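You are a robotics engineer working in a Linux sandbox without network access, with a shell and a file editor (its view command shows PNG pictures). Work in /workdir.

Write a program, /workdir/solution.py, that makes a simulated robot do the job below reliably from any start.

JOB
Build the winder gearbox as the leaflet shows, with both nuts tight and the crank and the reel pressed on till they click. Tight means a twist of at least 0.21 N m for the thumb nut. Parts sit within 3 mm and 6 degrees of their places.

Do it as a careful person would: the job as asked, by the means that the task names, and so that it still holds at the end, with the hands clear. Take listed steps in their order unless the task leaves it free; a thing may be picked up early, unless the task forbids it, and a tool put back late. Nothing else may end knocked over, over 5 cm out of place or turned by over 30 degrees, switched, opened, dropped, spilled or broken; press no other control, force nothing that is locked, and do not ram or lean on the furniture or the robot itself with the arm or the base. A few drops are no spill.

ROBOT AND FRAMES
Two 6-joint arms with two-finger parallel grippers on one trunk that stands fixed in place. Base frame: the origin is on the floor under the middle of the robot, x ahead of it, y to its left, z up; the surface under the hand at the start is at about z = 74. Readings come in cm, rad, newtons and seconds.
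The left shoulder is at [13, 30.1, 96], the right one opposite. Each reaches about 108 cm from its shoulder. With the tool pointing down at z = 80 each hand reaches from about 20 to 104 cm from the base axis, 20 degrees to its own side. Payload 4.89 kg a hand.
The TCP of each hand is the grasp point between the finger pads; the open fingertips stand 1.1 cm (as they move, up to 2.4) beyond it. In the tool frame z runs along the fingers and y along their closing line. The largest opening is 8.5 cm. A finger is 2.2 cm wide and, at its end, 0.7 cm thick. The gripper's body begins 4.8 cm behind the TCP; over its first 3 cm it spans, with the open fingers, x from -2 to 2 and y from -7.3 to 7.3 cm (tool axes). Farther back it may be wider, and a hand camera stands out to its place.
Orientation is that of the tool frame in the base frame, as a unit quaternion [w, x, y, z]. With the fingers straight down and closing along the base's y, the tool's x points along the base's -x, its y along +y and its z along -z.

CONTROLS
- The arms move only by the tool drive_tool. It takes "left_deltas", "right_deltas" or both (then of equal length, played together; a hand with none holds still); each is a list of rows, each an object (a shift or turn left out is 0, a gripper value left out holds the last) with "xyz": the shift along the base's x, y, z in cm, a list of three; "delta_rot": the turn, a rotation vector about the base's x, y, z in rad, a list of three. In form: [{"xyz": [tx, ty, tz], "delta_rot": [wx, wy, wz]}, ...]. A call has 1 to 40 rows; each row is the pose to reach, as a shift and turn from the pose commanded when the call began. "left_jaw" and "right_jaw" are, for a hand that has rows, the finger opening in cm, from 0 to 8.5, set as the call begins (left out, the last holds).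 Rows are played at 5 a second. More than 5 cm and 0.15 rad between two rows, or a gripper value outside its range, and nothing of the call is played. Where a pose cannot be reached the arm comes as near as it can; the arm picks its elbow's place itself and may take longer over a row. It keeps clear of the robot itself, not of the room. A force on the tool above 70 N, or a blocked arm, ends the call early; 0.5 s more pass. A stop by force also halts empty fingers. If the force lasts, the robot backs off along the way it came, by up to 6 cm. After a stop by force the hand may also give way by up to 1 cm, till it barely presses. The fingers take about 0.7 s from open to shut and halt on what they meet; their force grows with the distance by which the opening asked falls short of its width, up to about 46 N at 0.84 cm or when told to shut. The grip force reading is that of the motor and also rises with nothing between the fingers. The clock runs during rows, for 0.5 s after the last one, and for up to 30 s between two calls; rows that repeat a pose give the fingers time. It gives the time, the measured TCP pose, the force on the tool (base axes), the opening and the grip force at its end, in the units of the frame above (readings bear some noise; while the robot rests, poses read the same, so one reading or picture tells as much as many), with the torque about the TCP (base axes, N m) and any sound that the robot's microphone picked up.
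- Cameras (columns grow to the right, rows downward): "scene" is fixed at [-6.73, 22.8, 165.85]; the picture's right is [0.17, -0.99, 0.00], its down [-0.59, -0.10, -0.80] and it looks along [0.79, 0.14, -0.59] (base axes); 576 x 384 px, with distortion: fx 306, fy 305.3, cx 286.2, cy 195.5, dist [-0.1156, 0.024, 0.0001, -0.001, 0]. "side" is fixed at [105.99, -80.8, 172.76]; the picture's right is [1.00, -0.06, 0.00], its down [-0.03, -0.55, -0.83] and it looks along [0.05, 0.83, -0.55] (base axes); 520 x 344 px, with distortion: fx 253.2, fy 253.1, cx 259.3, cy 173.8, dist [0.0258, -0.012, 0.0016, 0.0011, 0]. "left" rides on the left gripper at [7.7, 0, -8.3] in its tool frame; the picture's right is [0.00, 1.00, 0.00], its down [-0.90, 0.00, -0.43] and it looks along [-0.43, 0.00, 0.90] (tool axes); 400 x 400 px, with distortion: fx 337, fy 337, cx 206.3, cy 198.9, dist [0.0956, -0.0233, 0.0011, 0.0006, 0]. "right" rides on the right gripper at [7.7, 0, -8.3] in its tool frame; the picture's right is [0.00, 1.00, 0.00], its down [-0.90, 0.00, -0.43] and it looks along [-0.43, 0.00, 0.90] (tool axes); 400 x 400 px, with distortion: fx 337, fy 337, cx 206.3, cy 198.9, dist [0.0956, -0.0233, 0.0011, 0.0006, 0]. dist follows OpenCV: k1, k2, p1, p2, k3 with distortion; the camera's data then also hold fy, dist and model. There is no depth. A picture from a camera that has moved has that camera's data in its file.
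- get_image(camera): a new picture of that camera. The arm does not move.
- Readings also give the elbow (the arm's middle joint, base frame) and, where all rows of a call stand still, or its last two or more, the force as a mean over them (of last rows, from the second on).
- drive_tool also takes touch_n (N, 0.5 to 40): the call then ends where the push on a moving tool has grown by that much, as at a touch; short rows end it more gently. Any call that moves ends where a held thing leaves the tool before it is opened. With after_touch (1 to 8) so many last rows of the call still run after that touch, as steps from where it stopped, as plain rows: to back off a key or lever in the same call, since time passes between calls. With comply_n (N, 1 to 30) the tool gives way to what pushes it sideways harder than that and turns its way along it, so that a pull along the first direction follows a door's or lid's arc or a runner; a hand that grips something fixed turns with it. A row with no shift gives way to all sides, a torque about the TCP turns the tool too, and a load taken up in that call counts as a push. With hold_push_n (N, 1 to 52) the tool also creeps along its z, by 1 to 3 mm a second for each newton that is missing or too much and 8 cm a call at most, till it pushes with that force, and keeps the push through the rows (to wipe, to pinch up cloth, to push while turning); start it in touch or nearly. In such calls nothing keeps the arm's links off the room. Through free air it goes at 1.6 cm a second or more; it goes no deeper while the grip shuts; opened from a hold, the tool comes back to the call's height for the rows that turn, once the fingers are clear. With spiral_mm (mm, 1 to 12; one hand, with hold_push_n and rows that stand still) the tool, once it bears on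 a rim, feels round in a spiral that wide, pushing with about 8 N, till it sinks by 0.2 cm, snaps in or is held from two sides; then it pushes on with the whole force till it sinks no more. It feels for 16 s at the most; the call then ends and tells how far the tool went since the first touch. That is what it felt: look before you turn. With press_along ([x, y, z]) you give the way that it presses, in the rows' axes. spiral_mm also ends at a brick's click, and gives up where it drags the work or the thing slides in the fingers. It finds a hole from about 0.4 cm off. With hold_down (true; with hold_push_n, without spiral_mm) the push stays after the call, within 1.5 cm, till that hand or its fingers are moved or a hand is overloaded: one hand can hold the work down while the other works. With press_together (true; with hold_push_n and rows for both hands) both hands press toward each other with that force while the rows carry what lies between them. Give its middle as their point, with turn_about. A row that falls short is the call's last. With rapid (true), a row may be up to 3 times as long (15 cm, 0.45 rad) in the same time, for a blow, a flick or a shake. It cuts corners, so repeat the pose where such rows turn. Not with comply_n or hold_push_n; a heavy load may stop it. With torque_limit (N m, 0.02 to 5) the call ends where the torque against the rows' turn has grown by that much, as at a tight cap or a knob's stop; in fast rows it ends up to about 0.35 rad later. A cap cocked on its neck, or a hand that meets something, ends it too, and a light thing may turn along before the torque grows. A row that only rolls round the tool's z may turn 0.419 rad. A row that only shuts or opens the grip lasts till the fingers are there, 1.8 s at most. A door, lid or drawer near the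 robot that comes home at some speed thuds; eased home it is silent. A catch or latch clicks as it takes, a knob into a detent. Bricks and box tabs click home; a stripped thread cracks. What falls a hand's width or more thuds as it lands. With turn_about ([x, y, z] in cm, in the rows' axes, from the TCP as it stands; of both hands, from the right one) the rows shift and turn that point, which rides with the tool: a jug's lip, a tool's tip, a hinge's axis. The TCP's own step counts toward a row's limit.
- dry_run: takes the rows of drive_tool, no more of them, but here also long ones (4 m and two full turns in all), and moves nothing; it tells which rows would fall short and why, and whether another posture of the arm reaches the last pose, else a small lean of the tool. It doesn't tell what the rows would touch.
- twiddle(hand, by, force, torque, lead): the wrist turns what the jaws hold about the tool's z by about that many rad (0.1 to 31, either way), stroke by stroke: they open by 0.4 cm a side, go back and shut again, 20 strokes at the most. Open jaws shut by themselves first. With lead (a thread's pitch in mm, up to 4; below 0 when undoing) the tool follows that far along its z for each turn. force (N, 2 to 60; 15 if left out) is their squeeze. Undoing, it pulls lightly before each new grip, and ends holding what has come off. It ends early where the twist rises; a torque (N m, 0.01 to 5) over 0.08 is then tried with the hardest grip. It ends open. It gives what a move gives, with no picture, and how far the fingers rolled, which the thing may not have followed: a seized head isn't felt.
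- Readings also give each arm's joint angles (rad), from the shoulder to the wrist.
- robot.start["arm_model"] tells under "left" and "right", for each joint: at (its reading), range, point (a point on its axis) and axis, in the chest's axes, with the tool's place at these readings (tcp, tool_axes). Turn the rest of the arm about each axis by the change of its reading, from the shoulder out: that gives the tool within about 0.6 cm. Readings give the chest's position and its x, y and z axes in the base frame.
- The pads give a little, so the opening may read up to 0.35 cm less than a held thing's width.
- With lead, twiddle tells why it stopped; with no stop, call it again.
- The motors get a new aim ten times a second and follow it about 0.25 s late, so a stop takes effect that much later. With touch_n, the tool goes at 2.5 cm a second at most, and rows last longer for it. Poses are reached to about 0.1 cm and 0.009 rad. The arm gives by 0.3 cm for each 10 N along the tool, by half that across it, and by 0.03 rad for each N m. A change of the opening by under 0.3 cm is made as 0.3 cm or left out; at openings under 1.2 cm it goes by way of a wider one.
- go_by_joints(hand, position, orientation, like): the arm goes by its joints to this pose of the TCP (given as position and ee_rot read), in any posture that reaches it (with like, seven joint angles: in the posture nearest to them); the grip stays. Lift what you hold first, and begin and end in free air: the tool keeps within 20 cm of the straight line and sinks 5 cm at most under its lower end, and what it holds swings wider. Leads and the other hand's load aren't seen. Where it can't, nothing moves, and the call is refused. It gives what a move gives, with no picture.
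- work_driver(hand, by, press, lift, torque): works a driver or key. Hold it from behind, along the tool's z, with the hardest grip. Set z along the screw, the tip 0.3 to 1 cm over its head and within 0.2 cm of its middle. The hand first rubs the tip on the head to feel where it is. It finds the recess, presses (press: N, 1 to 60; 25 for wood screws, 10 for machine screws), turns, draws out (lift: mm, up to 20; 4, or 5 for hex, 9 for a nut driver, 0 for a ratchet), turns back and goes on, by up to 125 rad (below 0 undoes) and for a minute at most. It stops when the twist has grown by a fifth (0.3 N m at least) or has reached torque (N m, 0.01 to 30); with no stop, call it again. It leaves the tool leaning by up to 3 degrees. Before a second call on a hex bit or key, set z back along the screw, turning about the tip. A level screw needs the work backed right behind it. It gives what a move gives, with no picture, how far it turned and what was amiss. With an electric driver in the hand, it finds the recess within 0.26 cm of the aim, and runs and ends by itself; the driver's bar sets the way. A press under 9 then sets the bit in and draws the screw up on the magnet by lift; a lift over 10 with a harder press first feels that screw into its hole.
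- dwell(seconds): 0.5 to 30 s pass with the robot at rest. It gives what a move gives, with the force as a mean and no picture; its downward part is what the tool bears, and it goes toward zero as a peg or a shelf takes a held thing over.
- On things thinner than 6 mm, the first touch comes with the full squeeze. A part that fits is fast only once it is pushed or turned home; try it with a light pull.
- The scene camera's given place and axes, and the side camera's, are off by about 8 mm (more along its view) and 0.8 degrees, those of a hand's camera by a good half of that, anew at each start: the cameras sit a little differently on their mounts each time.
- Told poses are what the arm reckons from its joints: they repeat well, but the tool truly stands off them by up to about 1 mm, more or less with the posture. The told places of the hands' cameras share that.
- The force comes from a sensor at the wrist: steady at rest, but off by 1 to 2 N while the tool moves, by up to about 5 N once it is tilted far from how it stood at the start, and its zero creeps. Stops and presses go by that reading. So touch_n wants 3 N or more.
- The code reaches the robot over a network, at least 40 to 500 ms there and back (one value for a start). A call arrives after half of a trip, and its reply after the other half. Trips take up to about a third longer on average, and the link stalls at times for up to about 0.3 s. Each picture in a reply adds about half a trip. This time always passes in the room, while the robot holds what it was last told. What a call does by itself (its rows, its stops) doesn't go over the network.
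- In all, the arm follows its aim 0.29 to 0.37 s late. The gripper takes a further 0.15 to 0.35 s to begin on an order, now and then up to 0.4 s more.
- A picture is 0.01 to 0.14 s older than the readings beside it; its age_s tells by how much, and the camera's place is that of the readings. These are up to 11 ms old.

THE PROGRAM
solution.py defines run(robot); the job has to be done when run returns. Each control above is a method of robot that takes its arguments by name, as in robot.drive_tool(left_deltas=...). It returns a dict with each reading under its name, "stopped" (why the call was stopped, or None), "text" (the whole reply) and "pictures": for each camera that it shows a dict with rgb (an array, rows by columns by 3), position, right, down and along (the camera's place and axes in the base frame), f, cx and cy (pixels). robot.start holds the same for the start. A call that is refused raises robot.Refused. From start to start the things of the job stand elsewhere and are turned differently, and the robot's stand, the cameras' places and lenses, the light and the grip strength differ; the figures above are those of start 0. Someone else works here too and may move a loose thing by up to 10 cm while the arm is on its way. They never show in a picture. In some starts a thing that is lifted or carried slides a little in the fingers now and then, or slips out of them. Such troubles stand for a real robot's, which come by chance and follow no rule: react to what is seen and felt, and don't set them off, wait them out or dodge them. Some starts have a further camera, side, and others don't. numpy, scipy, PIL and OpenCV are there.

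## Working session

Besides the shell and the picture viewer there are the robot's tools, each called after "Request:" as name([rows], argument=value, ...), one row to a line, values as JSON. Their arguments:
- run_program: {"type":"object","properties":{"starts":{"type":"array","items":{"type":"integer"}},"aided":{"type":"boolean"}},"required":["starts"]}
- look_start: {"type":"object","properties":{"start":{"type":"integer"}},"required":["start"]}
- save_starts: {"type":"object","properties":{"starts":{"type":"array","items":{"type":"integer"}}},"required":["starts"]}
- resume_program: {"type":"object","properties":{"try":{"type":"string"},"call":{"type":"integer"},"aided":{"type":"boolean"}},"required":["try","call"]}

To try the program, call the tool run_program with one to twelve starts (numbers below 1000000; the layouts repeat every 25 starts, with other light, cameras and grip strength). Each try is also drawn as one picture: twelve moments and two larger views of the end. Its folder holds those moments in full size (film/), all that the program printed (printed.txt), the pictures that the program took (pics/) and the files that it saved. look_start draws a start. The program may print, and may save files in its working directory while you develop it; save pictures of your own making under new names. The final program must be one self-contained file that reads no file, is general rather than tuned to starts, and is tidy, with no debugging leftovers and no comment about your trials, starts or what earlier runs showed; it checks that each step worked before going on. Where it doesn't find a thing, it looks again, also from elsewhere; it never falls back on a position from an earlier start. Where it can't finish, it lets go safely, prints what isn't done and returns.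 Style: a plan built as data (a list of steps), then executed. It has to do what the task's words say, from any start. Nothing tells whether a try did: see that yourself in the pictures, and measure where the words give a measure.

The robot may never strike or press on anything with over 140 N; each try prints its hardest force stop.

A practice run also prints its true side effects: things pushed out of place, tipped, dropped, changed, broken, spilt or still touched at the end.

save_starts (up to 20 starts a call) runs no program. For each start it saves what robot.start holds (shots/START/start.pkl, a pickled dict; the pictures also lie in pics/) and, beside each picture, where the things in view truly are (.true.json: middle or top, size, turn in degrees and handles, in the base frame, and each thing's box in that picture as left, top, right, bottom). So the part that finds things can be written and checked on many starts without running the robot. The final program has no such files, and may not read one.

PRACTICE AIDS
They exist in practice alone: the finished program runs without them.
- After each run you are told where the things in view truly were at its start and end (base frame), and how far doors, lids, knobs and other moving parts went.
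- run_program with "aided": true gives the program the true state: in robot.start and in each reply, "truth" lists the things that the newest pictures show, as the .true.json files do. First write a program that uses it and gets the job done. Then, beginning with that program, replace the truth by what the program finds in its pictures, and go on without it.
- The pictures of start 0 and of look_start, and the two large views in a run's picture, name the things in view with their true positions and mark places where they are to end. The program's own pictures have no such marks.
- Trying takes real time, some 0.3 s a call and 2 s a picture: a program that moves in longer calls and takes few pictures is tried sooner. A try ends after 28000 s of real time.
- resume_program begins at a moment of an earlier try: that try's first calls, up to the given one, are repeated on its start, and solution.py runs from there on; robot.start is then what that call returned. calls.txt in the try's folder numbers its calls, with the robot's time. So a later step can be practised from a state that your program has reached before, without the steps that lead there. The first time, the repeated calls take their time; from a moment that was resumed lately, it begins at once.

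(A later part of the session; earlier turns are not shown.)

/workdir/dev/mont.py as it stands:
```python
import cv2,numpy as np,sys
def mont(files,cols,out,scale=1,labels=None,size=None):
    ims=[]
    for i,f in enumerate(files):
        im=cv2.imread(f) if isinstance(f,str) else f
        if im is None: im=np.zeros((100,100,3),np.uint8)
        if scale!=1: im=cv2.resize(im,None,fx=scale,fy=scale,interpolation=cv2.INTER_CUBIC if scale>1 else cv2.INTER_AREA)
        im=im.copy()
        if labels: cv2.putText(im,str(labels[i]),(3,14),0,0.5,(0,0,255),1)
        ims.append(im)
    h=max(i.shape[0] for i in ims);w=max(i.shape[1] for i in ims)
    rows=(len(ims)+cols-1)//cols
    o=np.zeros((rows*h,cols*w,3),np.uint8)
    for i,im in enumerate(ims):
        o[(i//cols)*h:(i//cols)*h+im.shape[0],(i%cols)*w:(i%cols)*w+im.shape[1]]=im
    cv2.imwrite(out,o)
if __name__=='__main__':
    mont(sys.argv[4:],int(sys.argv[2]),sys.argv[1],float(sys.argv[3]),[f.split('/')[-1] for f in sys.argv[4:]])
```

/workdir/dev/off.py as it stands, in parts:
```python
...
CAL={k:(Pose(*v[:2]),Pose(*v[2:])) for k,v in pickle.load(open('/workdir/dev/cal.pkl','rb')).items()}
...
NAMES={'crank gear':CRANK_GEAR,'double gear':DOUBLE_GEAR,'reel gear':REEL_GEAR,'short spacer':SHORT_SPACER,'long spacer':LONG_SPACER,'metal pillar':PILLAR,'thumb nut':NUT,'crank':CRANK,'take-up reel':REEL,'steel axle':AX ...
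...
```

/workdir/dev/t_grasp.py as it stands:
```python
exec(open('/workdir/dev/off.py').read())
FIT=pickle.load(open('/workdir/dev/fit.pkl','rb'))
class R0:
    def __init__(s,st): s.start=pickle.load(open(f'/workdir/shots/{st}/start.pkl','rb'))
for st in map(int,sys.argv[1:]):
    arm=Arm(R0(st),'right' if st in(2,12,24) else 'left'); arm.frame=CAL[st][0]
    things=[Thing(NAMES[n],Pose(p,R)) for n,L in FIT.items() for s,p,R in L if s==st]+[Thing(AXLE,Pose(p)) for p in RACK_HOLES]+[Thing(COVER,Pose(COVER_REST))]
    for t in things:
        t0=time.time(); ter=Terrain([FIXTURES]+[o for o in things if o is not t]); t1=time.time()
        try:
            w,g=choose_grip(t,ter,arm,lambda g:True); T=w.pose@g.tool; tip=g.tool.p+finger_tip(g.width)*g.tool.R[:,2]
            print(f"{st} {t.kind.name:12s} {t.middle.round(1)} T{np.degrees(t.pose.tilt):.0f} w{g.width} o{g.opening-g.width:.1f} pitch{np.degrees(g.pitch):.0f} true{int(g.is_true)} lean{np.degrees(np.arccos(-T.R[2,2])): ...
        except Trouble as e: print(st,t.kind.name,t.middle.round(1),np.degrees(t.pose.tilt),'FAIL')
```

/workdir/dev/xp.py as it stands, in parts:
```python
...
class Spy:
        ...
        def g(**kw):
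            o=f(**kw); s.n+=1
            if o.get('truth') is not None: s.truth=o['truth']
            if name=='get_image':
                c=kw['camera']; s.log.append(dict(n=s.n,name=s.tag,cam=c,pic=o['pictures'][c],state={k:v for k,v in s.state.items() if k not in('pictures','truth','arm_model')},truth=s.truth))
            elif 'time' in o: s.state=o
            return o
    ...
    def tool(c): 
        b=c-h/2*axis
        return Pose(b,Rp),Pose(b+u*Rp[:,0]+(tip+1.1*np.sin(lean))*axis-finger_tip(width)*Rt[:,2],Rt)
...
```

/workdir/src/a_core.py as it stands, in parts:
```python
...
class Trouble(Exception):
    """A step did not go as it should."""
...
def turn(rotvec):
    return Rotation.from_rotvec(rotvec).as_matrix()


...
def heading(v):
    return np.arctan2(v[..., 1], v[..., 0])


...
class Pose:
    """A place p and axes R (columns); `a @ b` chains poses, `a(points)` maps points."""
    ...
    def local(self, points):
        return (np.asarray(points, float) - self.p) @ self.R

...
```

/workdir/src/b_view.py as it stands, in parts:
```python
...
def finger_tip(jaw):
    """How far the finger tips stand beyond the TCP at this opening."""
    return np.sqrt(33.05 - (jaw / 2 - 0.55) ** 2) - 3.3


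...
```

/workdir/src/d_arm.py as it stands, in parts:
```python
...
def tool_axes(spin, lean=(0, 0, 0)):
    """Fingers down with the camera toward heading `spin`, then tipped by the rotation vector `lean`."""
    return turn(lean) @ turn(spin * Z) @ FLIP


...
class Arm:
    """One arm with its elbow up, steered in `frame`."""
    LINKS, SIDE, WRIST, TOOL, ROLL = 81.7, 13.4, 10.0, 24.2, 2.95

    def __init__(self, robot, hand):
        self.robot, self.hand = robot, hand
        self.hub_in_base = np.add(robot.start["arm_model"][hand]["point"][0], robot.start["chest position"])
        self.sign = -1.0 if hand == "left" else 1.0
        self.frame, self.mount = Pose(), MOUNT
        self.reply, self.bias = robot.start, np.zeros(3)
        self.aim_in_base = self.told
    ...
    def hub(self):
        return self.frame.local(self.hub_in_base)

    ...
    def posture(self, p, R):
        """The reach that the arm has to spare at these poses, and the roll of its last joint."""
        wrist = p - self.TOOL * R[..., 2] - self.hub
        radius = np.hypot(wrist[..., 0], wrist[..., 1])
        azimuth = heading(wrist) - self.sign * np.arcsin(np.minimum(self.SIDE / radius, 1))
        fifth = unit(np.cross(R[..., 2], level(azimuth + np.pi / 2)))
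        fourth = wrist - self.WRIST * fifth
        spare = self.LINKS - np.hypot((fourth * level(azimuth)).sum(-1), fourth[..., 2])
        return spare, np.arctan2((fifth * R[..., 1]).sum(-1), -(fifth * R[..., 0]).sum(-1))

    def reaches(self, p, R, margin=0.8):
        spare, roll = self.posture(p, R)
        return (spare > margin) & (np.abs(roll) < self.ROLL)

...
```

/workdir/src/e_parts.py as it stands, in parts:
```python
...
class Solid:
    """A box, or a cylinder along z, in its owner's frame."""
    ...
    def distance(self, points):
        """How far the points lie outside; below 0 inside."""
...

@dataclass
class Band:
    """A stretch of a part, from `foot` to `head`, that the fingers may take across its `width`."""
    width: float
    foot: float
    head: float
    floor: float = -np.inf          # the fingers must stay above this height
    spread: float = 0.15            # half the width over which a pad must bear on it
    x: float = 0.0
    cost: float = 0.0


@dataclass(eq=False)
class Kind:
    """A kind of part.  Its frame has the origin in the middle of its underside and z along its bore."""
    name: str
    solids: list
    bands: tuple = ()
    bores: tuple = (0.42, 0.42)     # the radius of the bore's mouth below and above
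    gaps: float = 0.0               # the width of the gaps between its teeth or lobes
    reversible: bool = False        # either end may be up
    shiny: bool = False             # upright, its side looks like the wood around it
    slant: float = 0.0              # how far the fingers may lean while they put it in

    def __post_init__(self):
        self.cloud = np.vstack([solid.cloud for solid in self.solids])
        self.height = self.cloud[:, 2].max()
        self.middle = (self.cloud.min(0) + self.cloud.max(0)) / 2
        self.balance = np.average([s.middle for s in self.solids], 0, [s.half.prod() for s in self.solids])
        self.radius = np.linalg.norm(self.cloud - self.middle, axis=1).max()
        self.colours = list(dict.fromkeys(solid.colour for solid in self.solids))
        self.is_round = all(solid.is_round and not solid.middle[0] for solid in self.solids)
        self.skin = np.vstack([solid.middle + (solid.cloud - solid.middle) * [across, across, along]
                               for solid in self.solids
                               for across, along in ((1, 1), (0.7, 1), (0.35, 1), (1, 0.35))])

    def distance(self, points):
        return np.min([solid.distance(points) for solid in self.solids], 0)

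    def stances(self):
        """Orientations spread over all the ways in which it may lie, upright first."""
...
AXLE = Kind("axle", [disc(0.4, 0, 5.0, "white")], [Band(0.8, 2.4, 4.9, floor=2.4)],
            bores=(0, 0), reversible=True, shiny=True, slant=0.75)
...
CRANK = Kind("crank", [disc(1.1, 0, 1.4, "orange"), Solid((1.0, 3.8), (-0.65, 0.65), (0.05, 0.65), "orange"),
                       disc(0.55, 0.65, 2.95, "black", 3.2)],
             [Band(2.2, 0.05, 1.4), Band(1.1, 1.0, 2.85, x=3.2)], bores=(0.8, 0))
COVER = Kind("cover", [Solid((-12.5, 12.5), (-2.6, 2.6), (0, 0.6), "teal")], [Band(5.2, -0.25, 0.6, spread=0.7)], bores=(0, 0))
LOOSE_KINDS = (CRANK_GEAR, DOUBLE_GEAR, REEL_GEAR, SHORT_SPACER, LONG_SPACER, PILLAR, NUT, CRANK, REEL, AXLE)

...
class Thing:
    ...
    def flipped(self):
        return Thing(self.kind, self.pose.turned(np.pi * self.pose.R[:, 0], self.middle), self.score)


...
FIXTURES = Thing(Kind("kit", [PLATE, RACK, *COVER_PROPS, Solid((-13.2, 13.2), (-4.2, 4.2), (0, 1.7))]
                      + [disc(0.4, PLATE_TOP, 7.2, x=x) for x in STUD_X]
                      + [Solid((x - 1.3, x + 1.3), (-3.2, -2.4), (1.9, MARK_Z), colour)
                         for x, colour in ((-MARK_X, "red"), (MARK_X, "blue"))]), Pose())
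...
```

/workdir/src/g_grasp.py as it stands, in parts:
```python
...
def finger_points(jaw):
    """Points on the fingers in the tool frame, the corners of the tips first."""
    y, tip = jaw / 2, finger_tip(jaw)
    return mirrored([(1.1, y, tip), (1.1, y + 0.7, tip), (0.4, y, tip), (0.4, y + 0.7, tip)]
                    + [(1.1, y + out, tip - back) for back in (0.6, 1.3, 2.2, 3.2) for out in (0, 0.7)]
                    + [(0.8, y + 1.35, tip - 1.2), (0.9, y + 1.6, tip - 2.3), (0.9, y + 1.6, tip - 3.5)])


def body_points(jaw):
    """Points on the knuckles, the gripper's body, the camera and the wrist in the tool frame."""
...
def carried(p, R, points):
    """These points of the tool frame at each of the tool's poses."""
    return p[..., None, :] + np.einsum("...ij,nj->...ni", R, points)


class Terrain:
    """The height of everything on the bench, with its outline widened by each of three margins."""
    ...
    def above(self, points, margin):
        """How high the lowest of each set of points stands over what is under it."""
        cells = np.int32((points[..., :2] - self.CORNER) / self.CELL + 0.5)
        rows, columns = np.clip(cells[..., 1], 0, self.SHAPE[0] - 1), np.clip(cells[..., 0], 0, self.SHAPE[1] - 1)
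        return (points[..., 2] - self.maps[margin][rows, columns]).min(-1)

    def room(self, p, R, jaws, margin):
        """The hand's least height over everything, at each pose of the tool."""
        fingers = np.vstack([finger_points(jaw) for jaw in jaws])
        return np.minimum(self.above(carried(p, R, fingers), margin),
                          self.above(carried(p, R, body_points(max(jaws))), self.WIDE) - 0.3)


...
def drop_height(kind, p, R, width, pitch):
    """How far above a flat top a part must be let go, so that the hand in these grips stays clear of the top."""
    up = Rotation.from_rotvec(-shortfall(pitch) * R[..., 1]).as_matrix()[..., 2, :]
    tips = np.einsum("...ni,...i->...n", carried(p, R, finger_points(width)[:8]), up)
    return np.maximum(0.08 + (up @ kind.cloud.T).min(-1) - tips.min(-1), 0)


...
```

View /workdir/dev/a.png

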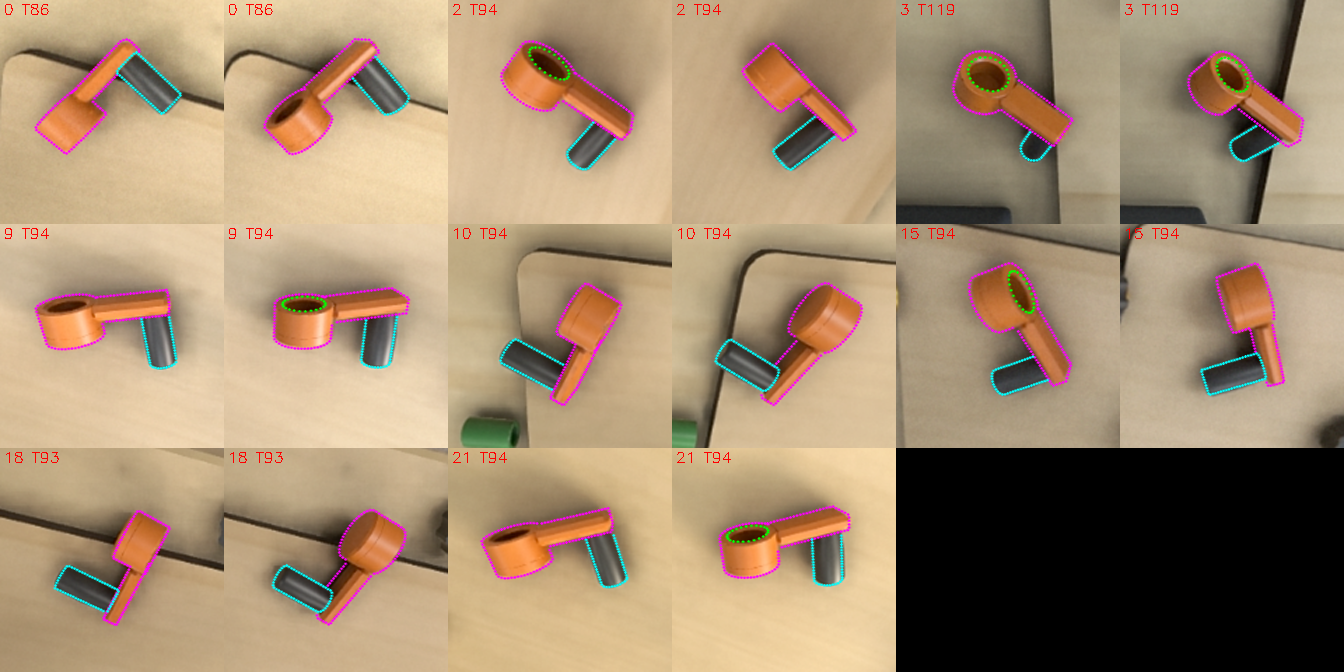

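```bash
cd /workdir; python3 - <<'E'
def sub(path,old,new):
    s=open(path).read(); assert s.count(old)==1,(path,old,s.count(old)); open(path,'w').write(s.replace(old,new))
sub('src/e_parts.py','''    """A stretch of a part, from `foot` to `head`, that the fingers may take across its `width`."""''',
'''    """A stretch of a part, from `foot` to `head` along z of `frame`, that the fingers may take across its `width`."""''')
sub('src/e_parts.py','''    x: float = 0.0
    cost: float = 0.0
''','''    frame: Pose = Pose()
    is_round: bool = True           # if not, the fingers must close along y
    cost: float = 0.0
''')
sub('src/e_parts.py','''             [Band(2.2, 0.05, 1.4), Band(1.1, 1.0, 2.85, x=3.2)], bores=(0.8, 0))''',
'''             [Band(2.2, 0.05, 1.4), Band(1.1, 1.0, 2.85, frame=Pose(3.2 * X))]
             + [Band(1.4, -1, 1, frame=Pose(0.7 * Z, turn(side * np.pi / 2 * X)), is_round=False, cost=4)
                for side in (-1, 1)], bores=(0.8, 0))''')
sub('src/e_parts.py','''COVER = Kind("cover", [Solid((-12.5, 12.5), (-2.6, 2.6), (0, 0.6), "teal")], [Band(5.2, -0.25, 0.6, spread=0.7)], bores=(0, 0))''',
'''COVER = Kind("cover", [Solid((-12.5, 12.5), (-2.6, 2.6), (0, 0.6), "teal")],
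             [Band(5.2, -0.25, 0.6, spread=0.7, is_round=False)], bores=(0, 0))''')
s=open('src/g_grasp.py').read(); a=s.index('@dataclass\nclass Grip')
s=s[:a]+'''@dataclass
class Grip:
    kind: Kind
    tool: Pose          # the tool in the part's frame
    width: float
    opening: float      # the opening before the part is taken and after it is let go
    up: np.ndarray      # what is up in the part's frame when it is put down as nearly upright as can be
    is_true: bool       # the part sits truly enough in the fingers to be put in

    @property
    def load(self):
        """Points on the part in the tool frame."""
        if self.kind is COVER:
            return self.tool.local([[x, y, 0] for x in np.linspace(-12.5, 12.5, 26) for y in (-2.6, -1.3, 0, 1.3, 2.6)])
        return self.tool.local(self.kind.skin[::2])

    @property
    def upright(self):
        """The part's axes over the plate: the fingers close along y, with the camera toward +x."""
        spin = heading(np.cross(Z, self.tool.R[:, 1]))
        return np.eye(3) if self.kind is CRANK else turn(-spin * Z)


STEEPEST = np.radians([-60, 48])        # the tool's pitch over a flat top, with the camera high and low


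def band_grips(band, pitch, turns):
    """The tool's places and axes in the part's frame that take this band at this pitch, and what each costs."""
    R = tool_axes(0.0, pitch * Y)
    tips = np.array([[u, 0, v] for u in np.arange(-1.8, 1.81, 0.15 if abs(pitch) < 0.4 else 0.1)
                     for v in np.arange(band.foot - 1.6, band.head + 1.2, 0.1 if abs(pitch) < 0.4 else 0.2)])
    line = np.array([[[u, 0, v] for v in np.linspace(band.foot, band.head, 12)] for u in (-band.spread, band.spread)])
    on_pad = (line[None] - tips[:, None, None]) @ R
    depth = np.minimum(1.1 - np.abs(on_pad[..., 0]), np.minimum(-on_pad[..., 2], on_pad[..., 2] + 3.3))
    length = band.head - band.foot
    contact = np.clip(depth / 0.25, 0, 1).min(1).mean(1) * length
    hold = np.minimum(contact / min(length, 1.0), 1)
    cost = (3 * (1 - hold) - 0.3 * np.minimum(contact, 2) + 0.5 * np.abs(on_pad[..., 0].mean((1, 2)))
            - 0.03 * tips[:, 2] + 0.7 * abs(pitch) + band.cost)
    p = tips - finger_tip(band.width) * R[:, 2]
    good = (hold > 0.2) & (carried(p, R, finger_points(band.width)[:8])[..., 2].min(-1) >= band.floor)
    spins = Rotation.from_rotvec(turns[:, None] * Z).as_matrix()
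    return (band.frame((p[good] @ spins.transpose(0, 2, 1)).reshape(-1, 3)),
            np.repeat(band.frame.R @ spins @ R, good.sum(), 0), np.tile(cost[good], len(turns)))


def likely_grips(thing, band, pitch, terrain, arm):
    """Rows of cost, place, axes, up and trueness for the best grips of this band and pitch within the arm's reach."""
    kind, pose = thing.kind, thing.pose
    turns = np.linspace(0, 2 * np.pi, 24 if band.is_round else 2, endpoint=False)
    if kind.is_round:
        turns = turns + heading((X if thing.is_flat else Z) @ pose.R)
    p, R, cost = band_grips(band, pitch, turns)
    where, axes = pose(p), pose.R @ R
    able = axes[:, 2, 2] < -0.45
    able[able] = arm.reaches(where[able] + 2 * Z, axes[able])
    corners = finger_points(band.width)[:8]
    able[able] = terrain.above(carried(where[able], axes[able], corners), terrain.TIGHT) > 0.1
    if not able.any():
        return []
    p, R, cost, where, axes = (column[able] for column in (p, R, cost, where, axes))
    lean = 1 + axes[:, 2, 2]
    cost += 0.3 * lean + 2.4 * lean ** 2 + np.abs(axes[:, 2, 1]) + 0.06 * np.abs(arm.posture(where, axes)[1])
    true = np.full(len(p), (thing.is_flat or kind in (AXLE, COVER)) and abs(pitch) <= kind.slant + 0.01)
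    if kind is CRANK:
        true &= (band is kind.bands[0]) & (np.abs(R[:, 1, 1]) > 0.99)
    resting = np.clip(pitch, *STEEPEST)
    up = np.sin(resting) * -R[:, :, 0] - np.cos(resting) * R[:, :, 2]
    drop = (up @ kind.cloud.T).min(1) - np.einsum("nki,ni->nk", carried(p, R, corners), up).min(1)
    cost += ~true * (2.5 + 10 * (kind is AXLE) + 3 * np.maximum(drop, 0) + 4 * abs(resting - pitch))
    return [(cost[i], p[i], R[i], up[i], true[i]) for i in np.argsort(cost)[:1000]]


def free_grips(thing, band, rows, terrain):
    """Those of the grips whose way in is free of the part itself and of its neighbours, each with its cost."""
    cost, p, R, up, true = map(np.array, zip(*rows))
    way = np.stack([p - back * R[:, :, 2] for back in (0, 1.2, 2.4, 3.6)])
    where, axes = thing.pose(way), thing.pose.R @ R
    closing = thing.kind.distance(carried(p, R, finger_points(band.width + 0.6))).min(1)
    found = []
    for spare, penalty in ((1.8, 0.0), (0.9, 0.4)):
        opening = min(band.width + spare, 8.5)
        hand = np.vstack([finger_points(opening), body_points(opening)[:24]])
        own = thing.kind.distance(carried(way, R, hand)).min((0, 2))
        tight, loose = (terrain.room(where, axes, (band.width, opening), margin).min(0)
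                        for margin in (terrain.TIGHT, terrain.LOOSE))
        total = cost + penalty + 5 * np.maximum(0.2 - tight, 0) + 0.5 * (loose < 0.1) + 2 * np.maximum(0.45 - own, 0)
        found += [(total[i], Grip(thing.kind, Pose(p[i], R[i]), band.width, opening, up[i], true[i]))
                  for i in np.nonzero((own > 0.2) & (closing > 0.2) & (tight > 0.1))[0]]
    return found


def choose_grip(thing, terrain, arm, suits):
    """The part, named from the end that is to be on top, and the best grip for it that `suits` accepts."""
    best = (np.inf, None, None)
    for way_up in [thing, thing.flipped()] if thing.kind.reversible and thing.pose.tilt > 0.5 else [thing]:
        for band in thing.kind.bands:
            tilt = (way_up.pose @ band.frame).tilt
            rows = sorted((row for pitch in np.radians(np.arange(-180, 180, 10)) if abs(abs(pitch) - tilt) < 1.1
                           for row in likely_grips(way_up, band, pitch, terrain, arm)), key=lambda row: row[0])
            while rows and rows[0][0] < best[0]:
                for cost, grip in sorted(free_grips(way_up, band, rows[:300], terrain), key=lambda row: row[0]):
                    if cost < best[0] and suits(grip):
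                        best = cost, way_up, grip
                rows = rows[300:]
    if best[2] is None:
        raise Trouble(f"the fingers cannot get at the {thing.kind.name}")
    return best[1:]


'''
open('src/g_grasp.py','w').write(s)
s=open('dev/t_grasp.py').read()
s=s.replace("pitch{np.degrees(g.pitch):.0f}","pitch{np.degrees(np.arccos(np.clip(-g.tool.R[2,2],-1,1)))*np.sign(-g.tool.R[2,0]):.0f} rest{np.degrees(np.arccos(min(g.up[2],1))):.0f}").replace("np.arccos(-T.R[2,2])","np.arccos(min(1,-T.R[2,2]))").replace("drop{drop_height(g.kind,g.tool.p,g.tool.R,g.width,g.pitch):.2f}","drop{(t.kind.cloud@g.up).min()-(g.tool(finger_points(g.width))@g.up).min():.2f}")
open('dev/t_grasp.py','w').write(s)
E
python3 dev/t_grasp.py 0 2 3 9 10 15 18 21 | grep -v "rest0 true1 lean0" | grep -v " axle .*true1"
```

```text
0 double gear  [-35.4   3.8   0.7] T17 w5.1 o1.8 pitch50 rest2 true0 lean33 side0 tip[0.66 0.46 0.45] drop0.31 t0.1
0 long spacer  [19.2  8.4  1.1] T5 w1.4 o1.8 pitch0 rest0 true0 lean5 side0 tip[-0.   -0.    0.25] drop-0.25 t0.2
0 thumb nut    [ 16.9 -10.8   0.3] T49 w2.8 o1.8 pitch0 rest0 true0 lean49 side0 tip[-0.  -0.   0.5] drop-0.50 t0.1
0 crank        [29.5 -9.   1. ] T86 w1.1 o0.9 pitch40 rest0 true0 lean51 side-26 tip[3.2 0.  1.6] drop-0.89 t0.5
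0 reel         [-4.3 19.3  0.8] T17 w5.2 o1.8 pitch0 rest0 true0 lean17 side-0 tip[ 0.  -0.   0.3] drop-0.30 t0.2
2 crank gear   [-21.4 -12.2   2. ] T20 w1.4 o1.8 pitch10 rest0 true0 lean11 side-5 tip[0.  0.  2.9] drop-2.71 t0.2
2 double gear  [-30.6  -9.7   1. ] T0 w3.15 o1.8 pitch20 rest0 true0 lean20 side0 tip[-0.6  -0.03  1.5 ] drop-1.12 t0.0
2 reel gear    [-32.9  -2.7   1.6] T0 w1.4 o1.8 pitch20 rest0 true0 lean20 side0 tip[-0.15 -0.    1.6 ] drop-1.22 t0.2
2 thumb nut    [34.7 -0.6  0.3] T58 w2.8 o1.8 pitch-10 rest0 true0 lean48 side-0 tip[ 0.15 -0.    0.7 ] drop-0.51 t0.1
2 crank        [24.  -3.6  0.9] T95 w1.4 o1.8 pitch90 rest90 true0 lean9 side5 tip[ 0.  -0.7  0.7] drop-0.40 t0.8
3 double gear  [-35.2   0.9   0.7] T18 w3.15 o1.8 pitch20 rest0 true0 lean10 side-9 tip[0.59 0.08 1.5 ] drop-1.12 t0.2
3 reel gear    [-29.8 -11.7   1.1] T15 w1.4 o1.8 pitch0 rest0 true0 lean15 side0 tip[-0.   0.   1.3] drop-1.30 t0.2
3 long spacer  [ 12.4 -11.7  -0.3] T90 w1.4 o0.9 pitch-80 rest20 true0 lean10 side0 tip[0.3  0.   1.05] drop-0.16 t0.3
3 pillar       [36.4 -3.6 -0. ] T88 w1.8 o1.8 pitch-60 rest0 true0 lean28 side0 tip[0.3  0.01 1.45] drop-0.50 t0.4
3 thumb nut    [  7.8 -10.7   0.2] T51 w2.8 o0.9 pitch0 rest0 true0 lean51 side0 tip[-0.   0.   0.5] drop-0.50 t0.1
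3 crank        [36.1  8.6 -0. ] T121 w1.4 o0.9 pitch90 rest90 true0 lean31 side31 tip[ 0.  -0.1  0.7] drop-0.81 t2.2
9 double gear  [-31.9   7.9   1. ] T0 w3.15 o1.8 pitch10 rest0 true0 lean10 side0 tip[-0.39  0.23  1.4 ] drop-1.21 t0.1
9 pillar       [ 17.5 -11.9  -0.1] T85 w1.8 o1.8 pitch-60 rest0 true0 lean25 side0 tip[ 0.3  -0.03  1.45] drop-0.50 t0.4
9 thumb nut    [34.7 -8.2  0.3] T53 w2.8 o1.8 pitch0 rest0 true0 lean53 side-0 tip[0.  0.  0.5] drop-0.50 t0.1
9 crank        [24.7  1.   0.9] T93 w1.4 o1.8 pitch90 rest90 true0 lean8 side3 tip[ 0.  -0.6  0.7] drop-0.50 t0.5
10 double gear  [-35.5   3.7   0.7] T17 w5.1 o1.8 pitch30 rest0 true0 lean13 side0 tip[ 0.52 -0.46  0.05] drop0.50 t0.2
10 double gear  [-35.7  -4.9   0.7] T15 w5.1 o1.8 pitch10 rest0 true0 lean5 side-0 tip[-0.15  0.01 -0.15] drop0.34 t0.2
10 reel gear    [ -8.7 -11.6   1.1] T15 w1.4 o1.8 pitch0 rest0 true0 lean15 side-0 tip[-0.   0.   1.3] drop-1.30 t0.3
10 long spacer  [35.7 -1.4 -0.2] T88 w1.4 o1.8 pitch-70 rest10 true0 lean18 side0 tip[ 0.3  -0.    1.05] drop-0.15 t0.3
10 thumb nut    [34.6  4.7  0.3] T60 w2.8 o1.8 pitch0 rest0 true0 lean60 side-0 tip[-0.43 -0.14  0.5 ] drop-0.50 t0.1
10 crank        [32.2 -7.   0.9] T95 w1.4 o1.8 pitch90 rest90 true0 lean10 side5 tip[ 0.  -0.7  0.7] drop-0.40 t0.7
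10 reel         [28.5 19.   0.9] T19 w5.2 o1.8 pitch0 rest0 true0 lean19 side-0 tip[-0.   0.   0.2] drop-0.20 t0.3
15 crank gear   [-39.8  -2.4   0.1] T102 w1.4 o1.8 pitch-100 rest40 true0 lean15 side15 tip[ 0.29 -0.08  3.  ] drop-2.11 t0.2
15 reel gear    [  3.9 -11.4   1.2] T16 w1.4 o1.8 pitch0 rest0 true0 lean16 side-0 tip[-0.   0.   1.3] drop-1.30 t0.3
15 thumb nut    [34.7 -6.9  0.3] T56 w2.8 o1.8 pitch0 rest0 true0 lean56 side0 tip[0.  0.  0.5] drop-0.50 t0.1
15 crank        [29.5 -6.3  0.9] T94 w1.4 o1.8 pitch90 rest90 true0 lean9 side4 tip[ 0.  -0.7  0.7] drop-0.40 t1.0
18 thumb nut    [35.3 -7.2  0.5] T87 w2.8 o1.8 pitch-60 rest0 true0 lean27 side0 tip[ 0.8  -0.03  1.6 ] drop-0.65 t0.1
18 crank        [26.  -9.6  0.8] T89 w1.4 o1.8 pitch90 rest90 true0 lean3 side-1 tip[ 0.  -0.5  0.7] drop-0.60 t0.8
21 crank gear   [-39.4   0.9   0.1] T101 w1.4 o1.8 pitch-110 rest50 true0 lean17 side15 tip[ 0.3  -0.05  2.8 ] drop-1.77 t0.2
21 short spacer [34.9 -7.8 -0.1] T87 w1.4 o1.8 pitch-80 rest20 true0 lean7 side0 tip[ 0.5  -0.04  1.05] drop-0.11 t0.2
21 pillar       [36.7  8.4  0.1] T87 w1.8 o1.8 pitch-60 rest0 true0 lean27 side0 tip[ 0.3  -0.02  1.45] drop-0.50 t0.3
21 pillar       [35.9 -2.3  0. ] T89 w1.8 o1.8 pitch-60 rest0 true0 lean29 side-0 tip[0.3  0.01 1.45] drop-0.50 t0.4
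21 thumb nut    [ 25.7 -11.   -0. ] T14 w2.8 o1.8 pitch0 rest0 true0 lean14 side-12 tip[ 0.  -0.   0.6] drop-0.60 t0.1
21 crank        [24.3 -2.6  0.9] T94 w1.4 o1.8 pitch90 rest90 true0 lean9 side4 tip[ 0.  -0.7  0.7] drop-0.40 t0.5
```

```bash
cd /workdir; python3 - <<'E'
def sub(path,old,new):
    s=open(path).read(); assert s.count(old)==1,(path,old,s.count(old)); open(path,'w').write(s.replace(old,new))
sub('src/e_parts.py','is_round=False, cost=4)','is_round=False, cost=9)')
sub('src/d_arm.py','''        """The reach that the arm has to spare at these poses, and the roll of its last joint."""''',
'''        """At these poses: the reach that the arm has to spare, the roll of its last joint and its wrist's height."""''')
sub('src/d_arm.py','''        return spare, np.arctan2((fifth * R[..., 1]).sum(-1), -(fifth * R[..., 0]).sum(-1))
''','''        roll = np.arctan2((fifth * R[..., 1]).sum(-1), -(fifth * R[..., 0]).sum(-1))
        return spare, roll, fourth[..., 2] + self.hub[2]
''')
sub('src/d_arm.py','''        spare, roll = self.posture(p, R)
        return (spare > margin) & (np.abs(roll) < self.ROLL)''','''        spare, roll, height = self.posture(p, R)
        return (spare > margin) & (np.abs(roll) < self.ROLL) & (height > self.LOW)''')
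sub('src/d_arm.py','LINKS, SIDE, WRIST, TOOL, ROLL = 81.7, 13.4, 10.0, 24.2, 2.95','LINKS, SIDE, WRIST, TOOL, ROLL, LOW = 81.7, 13.4, 10.0, 24.2, 2.95, 11.0')
sub('src/g_grasp.py','''    able[able] = arm.reaches(where[able] + 2 * Z, axes[able])
''','''    able[able] = arm.reaches(where[able], axes[able])
''')
E
cat > dev/t_g2.py <<'E'
exec(open('/workdir/dev/off.py').read())
FIT=pickle.load(open('/workdir/dev/fit.pkl','rb'))
class R0:
    def __init__(s,st): s.start=pickle.load(open(f'/workdir/shots/{st}/start.pkl','rb'))
for st in map(int,sys.argv[2:]):
    arm=Arm(R0(st),'right' if st in(2,12,24) else 'left'); arm.frame=CAL[st][0]
    things=[Thing(NAMES[n],Pose(p,R)) for n,L in FIT.items() for s,p,R in L if s==st]
    for t in things:
        if t.kind.name!=sys.argv[1]: continue
        ter=Terrain([FIXTURES]+[o for o in things if o is not t]); print(st,t.middle,t.pose.R[2])
        for band in t.kind.bands[:2]:
            for pitch in range(-120,121,10):
                rows=likely_grips(t,band,np.radians(pitch),ter,arm)
                F=sorted(free_grips(t,band,rows,ter),key=lambda r:r[0]) if rows else []
                if F:
                    c,g=F[0];T=t.pose@g.tool; tip=g.tool.p+finger_tip(g.width)*g.tool.R[:,2]
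                    print(f"  w{g.width} p{pitch} best pre {rows[0][0]:.2f} cost {c:.2f} o{g.opening-g.width:.1f} lean{np.degrees(np.arccos(min(1,-T.R[2,2]))):.0f} side{np.degrees(np.arcsin(T.R[2,1])):.0f} tip{tip.round(2)} n{len(F)}")
E
python3 dev/t_g2.py crank 9 2
```

```text
9 [24.706  1.015  0.861] [-0.128  0.99  -0.056]
  w2.2 p-100 best pre 6.40 cost 10.32 o0.9 lean10 side7 tip[-0.   -0.2   2.05] n3
  w2.2 p-90 best pre 5.63 cost 9.13 o0.9 lean8 side7 tip[-0.   -0.4   2.05] n3
  w2.2 p40 best pre 5.81 cost 6.82 o0.9 lean54 side8 tip[-0.08  0.29  0.65] n2
  w2.2 p90 best pre 6.29 cost 9.81 o0.9 lean8 side8 tip[ 0.1  -0.39  2.05] n8
  w2.2 p100 best pre 7.08 cost 10.60 o0.9 lean10 side8 tip[ 0.1  -0.39  2.05] n10
  w2.2 p110 best pre 7.99 cost 11.77 o0.9 lean18 side8 tip[ 0.05 -0.19  2.25] n3
  w2.2 p120 best pre 9.35 cost 12.79 o0.9 lean28 side8 tip[-0.    0.    2.25] n1
  w1.1 p-90 best pre 6.47 cost 8.92 o0.9 lean8 side7 tip[ 3.2 -0.2  2. ] n4
  w1.1 p90 best pre 7.15 cost 9.60 o0.9 lean8 side-7 tip[ 3.2 -0.2  2. ] n5
2 [24.05 -3.65  0.92] [-0.13   0.987 -0.089]
  w2.2 p-120 best pre 8.28 cost 12.09 o0.9 lean26 side-7 tip[ 0.   -0.    2.25] n1
  w2.2 p-110 best pre 7.26 cost 11.07 o0.9 lean17 side-7 tip[ 0.08 -0.29  2.25] n3
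  w2.2 p-100 best pre 6.38 cost 9.86 o0.9 lean9 side-7 tip[ 0.13 -0.48  2.05] n12
  w2.2 p-90 best pre 5.61 cost 9.12 o0.9 lean9 side7 tip[-0.   -0.4   2.05] n8
  w2.2 p90 best pre 6.30 cost 9.82 o0.9 lean9 side7 tip[ 0.1  -0.39  2.05] n8
  w2.2 p100 best pre 7.08 cost 10.55 o0.9 lean9 side7 tip[ 0.13 -0.48  2.05] n12
  w2.2 p110 best pre 7.97 cost 11.77 o0.9 lean17 side7 tip[ 0.08 -0.29  2.25] n3
  w2.2 p120 best pre 8.99 cost 12.79 o0.9 lean26 side7 tip[-0.    0.    2.25] n1
  w1.1 p-90 best pre 6.01 cost 8.92 o0.9 lean9 side7 tip[ 3.2 -0.2  2. ] n2
  w1.1 p90 best pre 6.71 cost 9.63 o0.9 lean9 side-7 tip[ 3.2 -0.2  2. ] n2
```

```bash
cd /workdir; python3 - <<'E'
def sub(path,old,new):
    s=open(path).read(); assert s.count(old)==1,(path,old,s.count(old)); open(path,'w').write(s.replace(old,new))
sub('src/g_grasp.py','''    if kind.is_round:
        turns = turns + heading((X if thing.is_flat else Z) @ pose.R)
''','''    if band.is_round and not thing.is_flat:
        turns = turns + heading(Z @ pose.R)
''')
sub('src/e_parts.py','spread: float = 0.15 ','spread: float = 0.08 ')
E
python3 dev/t_g2.py crank 9 2 15 10;python3 dev/t_grasp.py 0 2 3 9 10 15 18 21 | grep -E "crank  |T[789]. "
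```

```text
9 [24.706  1.015  0.861] [-0.128  0.99  -0.056]
  w2.2 p30 best pre 4.61 cost 6.57 o0.9 lean63 side0 tip[-0.05  0.4   0.65] n2
  w2.2 p40 best pre 4.69 cost 6.81 o0.9 lean53 side0 tip[-0.05  0.4   0.65] n1
  w2.2 p80 best pre 5.31 cost 9.11 o0.9 lean13 side0 tip[ 0.06 -0.5   2.05] n3
  w2.2 p90 best pre 6.16 cost 9.68 o0.9 lean3 side0 tip[ 0.05 -0.4   2.05] n8
  w2.2 p100 best pre 6.94 cost 10.43 o0.9 lean7 side0 tip[ 0.05 -0.4   2.05] n16
  w2.2 p110 best pre 7.80 cost 11.79 o0.9 lean17 side0 tip[ 0.01 -0.1   2.25] n2
  w1.1 p-120 best pre 9.89 cost 11.46 o0.9 lean27 side-0 tip[3.19 0.1  3.  ] n10
  w1.1 p-110 best pre 8.30 cost 9.69 o0.9 lean17 side-0 tip[ 3.21 -0.1   3.  ] n12
  w1.1 p-100 best pre 6.22 cost 7.60 o0.9 lean7 side-0 tip[ 3.24 -0.3   2.8 ] n24
  w1.1 p-90 best pre 5.32 cost 6.33 o0.9 lean3 side-0 tip[ 3.24 -0.3   2.6 ] n24
  w1.1 p-80 best pre 5.07 cost 7.23 o0.9 lean13 side-0 tip[ 3.23 -0.2   2.2 ] n6
  w1.1 p30 best pre 5.55 cost 6.20 o1.8 lean63 side0 tip[3.12 0.6  2.  ] n12
  w1.1 p40 best pre 5.48 cost 6.28 o0.9 lean53 side0 tip[3.15 0.4  1.8 ] n4
  w1.1 p50 best pre 5.43 cost 6.42 o0.9 lean43 side0 tip[3.16 0.3  2.  ] n2
  w1.1 p70 best pre 6.02 cost 7.71 o0.9 lean23 side0 tip[3.2 0.  2. ] n1
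  w1.1 p80 best pre 5.74 cost 7.91 o0.9 lean13 side0 tip[ 3.23 -0.2   2.2 ] n6
  w1.1 p90 best pre 6.00 cost 7.01 o0.9 lean3 side0 tip[ 3.24 -0.3   2.6 ] n24
  w1.1 p100 best pre 6.90 cost 8.28 o0.9 lean7 side0 tip[ 3.24 -0.3   2.8 ] n24
  w1.1 p110 best pre 8.98 cost 10.37 o0.9 lean17 side0 tip[ 3.21 -0.1   3.  ] n12
  w1.1 p120 best pre 10.57 cost 12.14 o0.9 lean27 side0 tip[3.19 0.1  3.  ] n10
2 [24.05 -3.65  0.92] [-0.13   0.987 -0.089]
  w2.2 p-120 best pre 7.95 cost 12.04 o1.8 lean29 side-15 tip[-0.04  0.09  2.25] n2
  w2.2 p-110 best pre 7.10 cost 11.09 o0.9 lean15 side0 tip[ 0.01 -0.1   2.25] n5
  w2.2 p-100 best pre 6.26 cost 9.61 o1.8 lean16 side-15 tip[ 0.08 -0.18  2.05] n21
  w2.2 p-90 best pre 5.49 cost 8.99 o0.9 lean5 side0 tip[ 0.09 -0.69  2.05] n8
  w2.2 p-80 best pre 4.73 cost 8.44 o0.9 lean15 side0 tip[ 0.07 -0.5   2.05] n3
  w2.2 p40 best pre 4.69 cost 7.47 o0.9 lean57 side15 tip[-0.15  0.37  0.65] n1
  w2.2 p80 best pre 5.33 cost 9.12 o0.9 lean15 side-0 tip[ 0.07 -0.5   2.05] n3
  w2.2 p90 best pre 6.17 cost 9.69 o0.9 lean5 side-0 tip[ 0.05 -0.4   2.05] n8
  w2.2 p100 best pre 6.95 cost 10.29 o1.8 lean16 side15 tip[ 0.08 -0.18  2.05] n21
  w2.2 p110 best pre 7.81 cost 11.79 o0.9 lean15 side-0 tip[ 0.01 -0.1   2.25] n5
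  w2.2 p120 best pre 8.66 cost 12.75 o1.8 lean29 side15 tip[-0.04  0.09  2.25] n2
  w1.1 p-120 best pre 9.34 cost 11.26 o0.9 lean25 side0 tip[3.19 0.1  3.  ] n9
  w1.1 p-110 best pre 7.38 cost 9.48 o0.9 lean15 side0 tip[ 3.21 -0.1   3.  ] n16
  w1.1 p-100 best pre 6.11 cost 7.34 o0.9 lean5 side0 tip[ 3.24 -0.3   2.8 ] n28
  w1.1 p-90 best pre 5.31 cost 6.41 o0.9 lean5 side0 tip[ 3.24 -0.3   2.6 ] n21
  w1.1 p-80 best pre 4.87 cost 7.25 o0.9 lean15 side0 tip[ 3.23 -0.2   2.2 ] n3
  w1.1 p60 best pre 5.62 cost 7.13 o0.9 lean35 side-0 tip[3.19 0.1  1.8 ] n2
  w1.1 p70 best pre 5.79 cost 7.71 o0.9 lean25 side-0 tip[3.2 0.  2. ] n1
  w1.1 p80 best pre 5.57 cost 7.95 o0.9 lean15 side-0 tip[ 3.23 -0.2   2.2 ] n3
  w1.1 p90 best pre 6.01 cost 7.11 o0.9 lean5 side-0 tip[ 3.24 -0.3   2.6 ] n21
  w1.1 p100 best pre 6.81 cost 8.05 o0.9 lean5 side-0 tip[ 3.24 -0.3   2.8 ] n28
  w1.1 p110 best pre 8.10 cost 10.19 o0.9 lean15 side-0 tip[ 3.21 -0.1   3.  ] n16
  w1.1 p120 best pre 10.06 cost 11.98 o0.9 lean25 side-0 tip[3.19 0.1  3.  ] n9
15 [29.455 -6.334  0.942] [-0.141  0.988 -0.068]
  w2.2 p-120 best pre 7.88 cost 11.78 o1.8 lean30 side-15 tip[-0.04  0.09  2.25] n3
  w2.2 p-110 best pre 7.04 cost 10.94 o1.8 lean22 side-15 tip[ 0.04 -0.09  2.25] n5
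  w2.2 p-100 best pre 6.19 cost 9.54 o1.8 lean16 side-15 tip[ 0.08 -0.18  2.05] n21
  w2.2 p-90 best pre 5.43 cost 8.93 o0.9 lean4 side0 tip[ 0.11 -0.79  2.05] n10
  w2.2 p-80 best pre 4.67 cost 8.37 o0.9 lean14 side0 tip[ 0.07 -0.49  2.05] n4
  w2.2 p-60 best pre 4.12 cost 7.41 o1.8 lean37 side-15 tip[-0.04  0.09  0.65] n2
  w2.2 p-50 best pre 4.42 cost 7.70 o0.9 lean46 side-15 tip[-0.08  0.18  0.65] n1
  w2.2 p-40 best pre 4.54 cost 6.93 o0.9 lean54 side0 tip[-0.06  0.4   0.65] n1
  w2.2 p40 best pre 4.46 cost 6.85 o0.9 lean54 side-0 tip[-0.06  0.4   0.65] n1
  w2.2 p50 best pre 4.34 cost 7.55 o0.9 lean46 side15 tip[-0.08  0.18  0.65] n1
  w2.2 p60 best pre 4.11 cost 7.28 o1.8 lean37 side15 tip[-0.04  0.09  0.65] n2
  w2.2 p80 best pre 5.39 cost 9.18 o0.9 lean14 side-0 tip[ 0.07 -0.49  2.05] n4
  w2.2 p90 best pre 6.23 cost 9.75 o0.9 lean4 side-0 tip[ 0.06 -0.4   2.05] n10
  w2.2 p100 best pre 7.02 cost 10.37 o1.8 lean16 side15 tip[ 0.08 -0.18  2.05] n21
  w2.2 p110 best pre 7.88 cost 11.79 o1.8 lean22 side15 tip[ 0.04 -0.09  2.25] n5
  w2.2 p120 best pre 8.74 cost 12.64 o1.8 lean30 side15 tip[-0.04  0.09  2.25] n3
  w1.1 p-120 best pre 9.28 cost 11.20 o0.9 lean26 side0 tip[3.19 0.1  3.  ] n9
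  w1.1 p-110 best pre 7.32 cost 9.43 o0.9 lean16 side0 tip[ 3.21 -0.1   3.  ] n16
  w1.1 p-100 best pre 6.04 cost 7.25 o0.9 lean6 side0 tip[ 3.24 -0.3   2.8 ] n30
  w1.1 p-90 best pre 5.25 cost 6.27 o0.9 lean4 side0 tip[ 3.24 -0.3   2.6 ] n28
  w1.1 p-80 best pre 4.68 cost 6.99 o0.9 lean14 side0 tip[ 3.23 -0.2   2.2 ] n6
  w1.1 p-70 best pre 4.97 cost 6.54 o0.9 lean24 side0 tip[ 3.21 -0.1   2.  ] n2
  w1.1 p-60 best pre 5.08 cost 6.17 o0.9 lean34 side0 tip[3.19 0.1  2.  ] n3
  w1.1 p-50 best pre 5.09 cost 6.21 o0.9 lean44 side0 tip[3.16 0.3  2.  ] n2
  w1.1 p50 best pre 5.16 cost 6.28 o0.9 lean44 side-0 tip[3.16 0.3  2.  ] n2
  w1.1 p60 best pre 5.66 cost 6.95 o0.9 lean34 side-0 tip[3.19 0.1  2.  ] n3
  w1.1 p70 best pre 5.77 cost 7.34 o0.9 lean24 side-0 tip[ 3.21 -0.1   2.  ] n2
  w1.1 p80 best pre 5.49 cost 7.80 o0.9 lean14 side-0 tip[ 3.23 -0.2   2.2 ] n6
  w1.1 p90 best pre 6.07 cost 7.08 o0.9 lean4 side-0 tip[ 3.24 -0.3   2.6 ] n25
  w1.1 p100 best pre 6.88 cost 8.08 o0.9 lean6 side-0 tip[ 3.24 -0.3   2.8 ] n30
  w1.1 p110 best pre 8.16 cost 10.27 o0.9 lean16 side-0 tip[ 3.21 -0.1   3.  ] n16
  w1.1 p120 best pre 10.13 cost 12.06 o0.9 lean26 side-0 tip[3.19 0.1  3.  ] n9
10 [32.234 -7.04   0.92 ] [-0.144  0.985 -0.091]
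  w2.2 p-120 best pre 7.82 cost 11.46 o1.8 lean29 side-15 tip[-0.04  0.09  2.25] n4
  w2.2 p-110 best pre 6.98 cost 10.57 o1.8 lean21 side-15 tip[ 0.04 -0.09  2.25] n6
  w2.2 p-100 best pre 6.14 cost 9.37 o1.8 lean16 side-15 tip[ 0.12 -0.28  2.05] n23
  w2.2 p-90 best pre 5.37 cost 8.83 o1.8 lean16 side-15 tip[ 0.12 -0.28  2.05] n10
  w2.2 p-80 best pre 4.62 cost 8.32 o0.9 lean15 side-0 tip[ 0.07 -0.49  2.05] n4
  w2.2 p-60 best pre 4.07 cost 6.94 o1.8 lean38 side-15 tip[-0.04  0.09  0.65] n2
  w2.2 p-50 best pre 4.38 cost 7.42 o1.8 lean47 side-15 tip[-0.08  0.18  0.65] n1
  w2.2 p-40 best pre 4.77 cost 6.89 o0.9 lean55 side-0 tip[-0.06  0.4   0.65] n1
  w2.2 p40 best pre 4.85 cost 6.97 o0.9 lean55 side0 tip[-0.06  0.4   0.65] n1
  w2.2 p50 best pre 4.44 cost 7.44 o1.8 lean47 side15 tip[-0.08  0.18  0.65] n1
  w2.2 p60 best pre 4.19 cost 6.95 o1.8 lean38 side15 tip[-0.04  0.09  0.65] n2
  w2.2 p80 best pre 5.45 cost 9.24 o0.9 lean15 side0 tip[ 0.07 -0.49  2.05] n4
  w2.2 p90 best pre 6.29 cost 9.78 o1.8 lean16 side15 tip[ 0.12 -0.28  2.05] n10
  w2.2 p100 best pre 7.07 cost 10.33 o1.8 lean16 side15 tip[ 0.12 -0.28  2.05] n23
  w2.2 p110 best pre 7.93 cost 11.54 o1.8 lean21 side15 tip[ 0.04 -0.09  2.25] n6
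  w2.2 p120 best pre 8.78 cost 12.44 o1.8 lean29 side15 tip[-0.04  0.09  2.25] n4
  w1.1 p-120 best pre 9.22 cost 11.37 o0.9 lean25 side-0 tip[3.19 0.1  3.  ] n11
  w1.1 p-110 best pre 7.27 cost 9.56 o0.9 lean15 side-0 tip[ 3.21 -0.1   2.8 ] n14
  w1.1 p-100 best pre 5.99 cost 7.38 o0.9 lean5 side-0 tip[ 3.24 -0.3   2.8 ] n28
  w1.1 p-90 best pre 5.19 cost 6.21 o0.9 lean5 side-0 tip[ 3.24 -0.3   2.6 ] n28
  w1.1 p-80 best pre 4.75 cost 6.87 o0.9 lean15 side-0 tip[ 3.24 -0.3   2.6 ] n22
  w1.1 p-70 best pre 4.20 cost 6.94 o1.8 lean29 side15 tip[ 3.15 -0.4   2.8 ] n20
  w1.1 p-60 best pre 3.76 cost 6.17 o1.8 lean38 side15 tip[ 3.2 -0.   2. ] n17
  w1.1 p-50 best pre 5.24 cost 6.17 o1.8 lean47 side15 tip[3.22 0.2  2.  ] n7
  w1.1 p-40 best pre 5.29 cost 6.46 o0.9 lean55 side-0 tip[3.14 0.4  1.8 ] n6
  w1.1 p40 best pre 5.37 cost 6.36 o1.8 lean57 side-15 tip[3.23 0.3  2.  ] n13
  w1.1 p50 best pre 5.45 cost 6.37 o1.8 lean47 side-15 tip[3.22 0.2  2.  ] n7
  w1.1 p60 best pre 4.67 cost 7.07 o1.8 lean38 side-15 tip[3.2 0.  2. ] n17
  w1.1 p70 best pre 5.11 cost 7.84 o1.8 lean29 side-15 tip[ 3.15 -0.4   2.8 ] n20
  w1.1 p80 best pre 5.67 cost 7.79 o0.9 lean15 side0 tip[ 3.24 -0.3   2.6 ] n22
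  w1.1 p90 best pre 6.12 cost 7.14 o0.9 lean5 side0 tip[ 3.24 -0.3   2.6 ] n28
  w1.1 p100 best pre 6.93 cost 8.31 o0.9 lean5 side0 tip[ 3.24 -0.3   2.8 ] n28
  w1.1 p110 best pre 8.21 cost 10.50 o0.9 lean15 side0 tip[ 3.21 -0.1   2.8 ] n14
  w1.1 p120 best pre 10.17 cost 12.32 o0.9 lean25 side0 tip[3.19 0.1  3.  ] n11
0 crank        [29.5 -9.   1. ] T86 w1.1 o1.8 pitch30 rest0 true0 lean57 side-15 tip[3.22 0.3  1.4 ] drop-0.85 t0.6
2 crank        [24.  -3.6  0.9] T95 w1.1 o0.9 pitch-90 rest30 true0 lean5 side0 tip[ 3.24 -0.3   2.6 ] drop-1.49 t0.7
3 long spacer  [ 12.4 -11.7  -0.3] T90 w1.4 o1.8 pitch-70 rest10 true0 lean20 side0 tip[0.2  0.   0.85] drop0.03 t0.4
3 pillar       [36.4 -3.6 -0. ] T88 w1.8 o1.8 pitch-60 rest0 true0 lean32 side-0 tip[ 0.2  -0.    1.45] drop-0.50 t0.5
3 crank        [36.1  8.6 -0. ] T121 w1.4 o0.9 pitch90 rest90 true0 lean31 side31 tip[ 0.  -0.1  0.7] drop-0.81 t2.6
9 pillar       [ 17.5 -11.9  -0.1] T85 w1.8 o1.8 pitch-60 rest0 true0 lean25 side0 tip[ 0.2  -0.02  1.45] drop-0.50 t0.4
9 crank        [24.7  1.   0.9] T93 w1.1 o0.9 pitch40 rest0 true0 lean53 side0 tip[3.15 0.4  1.8 ] drop-1.09 t0.5
10 long spacer  [35.7 -1.4 -0.2] T88 w1.4 o1.8 pitch-70 rest10 true0 lean18 side0 tip[ 0.3  -0.    1.05] drop-0.15 t0.4
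10 crank        [32.2 -7.   0.9] T95 w1.1 o1.8 pitch-50 rest0 true0 lean47 side15 tip[3.22 0.2  2.  ] drop-1.16 t0.8
15 crank        [29.5 -6.3  0.9] T94 w1.1 o0.9 pitch-60 rest0 true0 lean34 side0 tip[3.19 0.1  2.  ] drop-1.05 t0.7
18 thumb nut    [35.3 -7.2  0.5] T87 w2.8 o1.8 pitch-60 rest0 true0 lean27 side0 tip[ 0.8  -0.03  1.6 ] drop-0.65 t0.1
18 crank        [26.  -9.6  0.8] T89 w1.1 o0.9 pitch-80 rest20 true0 lean9 side0 tip[ 3.22 -0.3   2.4 ] drop-1.51 t0.7
21 short spacer [34.9 -7.8 -0.1] T87 w1.4 o1.8 pitch-80 rest20 true0 lean7 side0 tip[ 0.5  -0.04  1.05] drop-0.11 t0.2
21 pillar       [36.7  8.4  0.1] T87 w1.8 o1.8 pitch40 rest0 true0 lean47 side0 tip[-0.    0.    1.65] drop-0.94 t0.4
21 pillar       [35.9 -2.3  0. ] T89 w1.8 o1.8 pitch-60 rest0 true0 lean31 side-0 tip[ 0.2  -0.01  1.45] drop-0.50 t0.4
21 crank        [24.3 -2.6  0.9] T94 w2.2 o0.9 pitch40 rest0 true0 lean54 side0 tip[-0.06  0.4   0.65] drop0.06 t0.6
```

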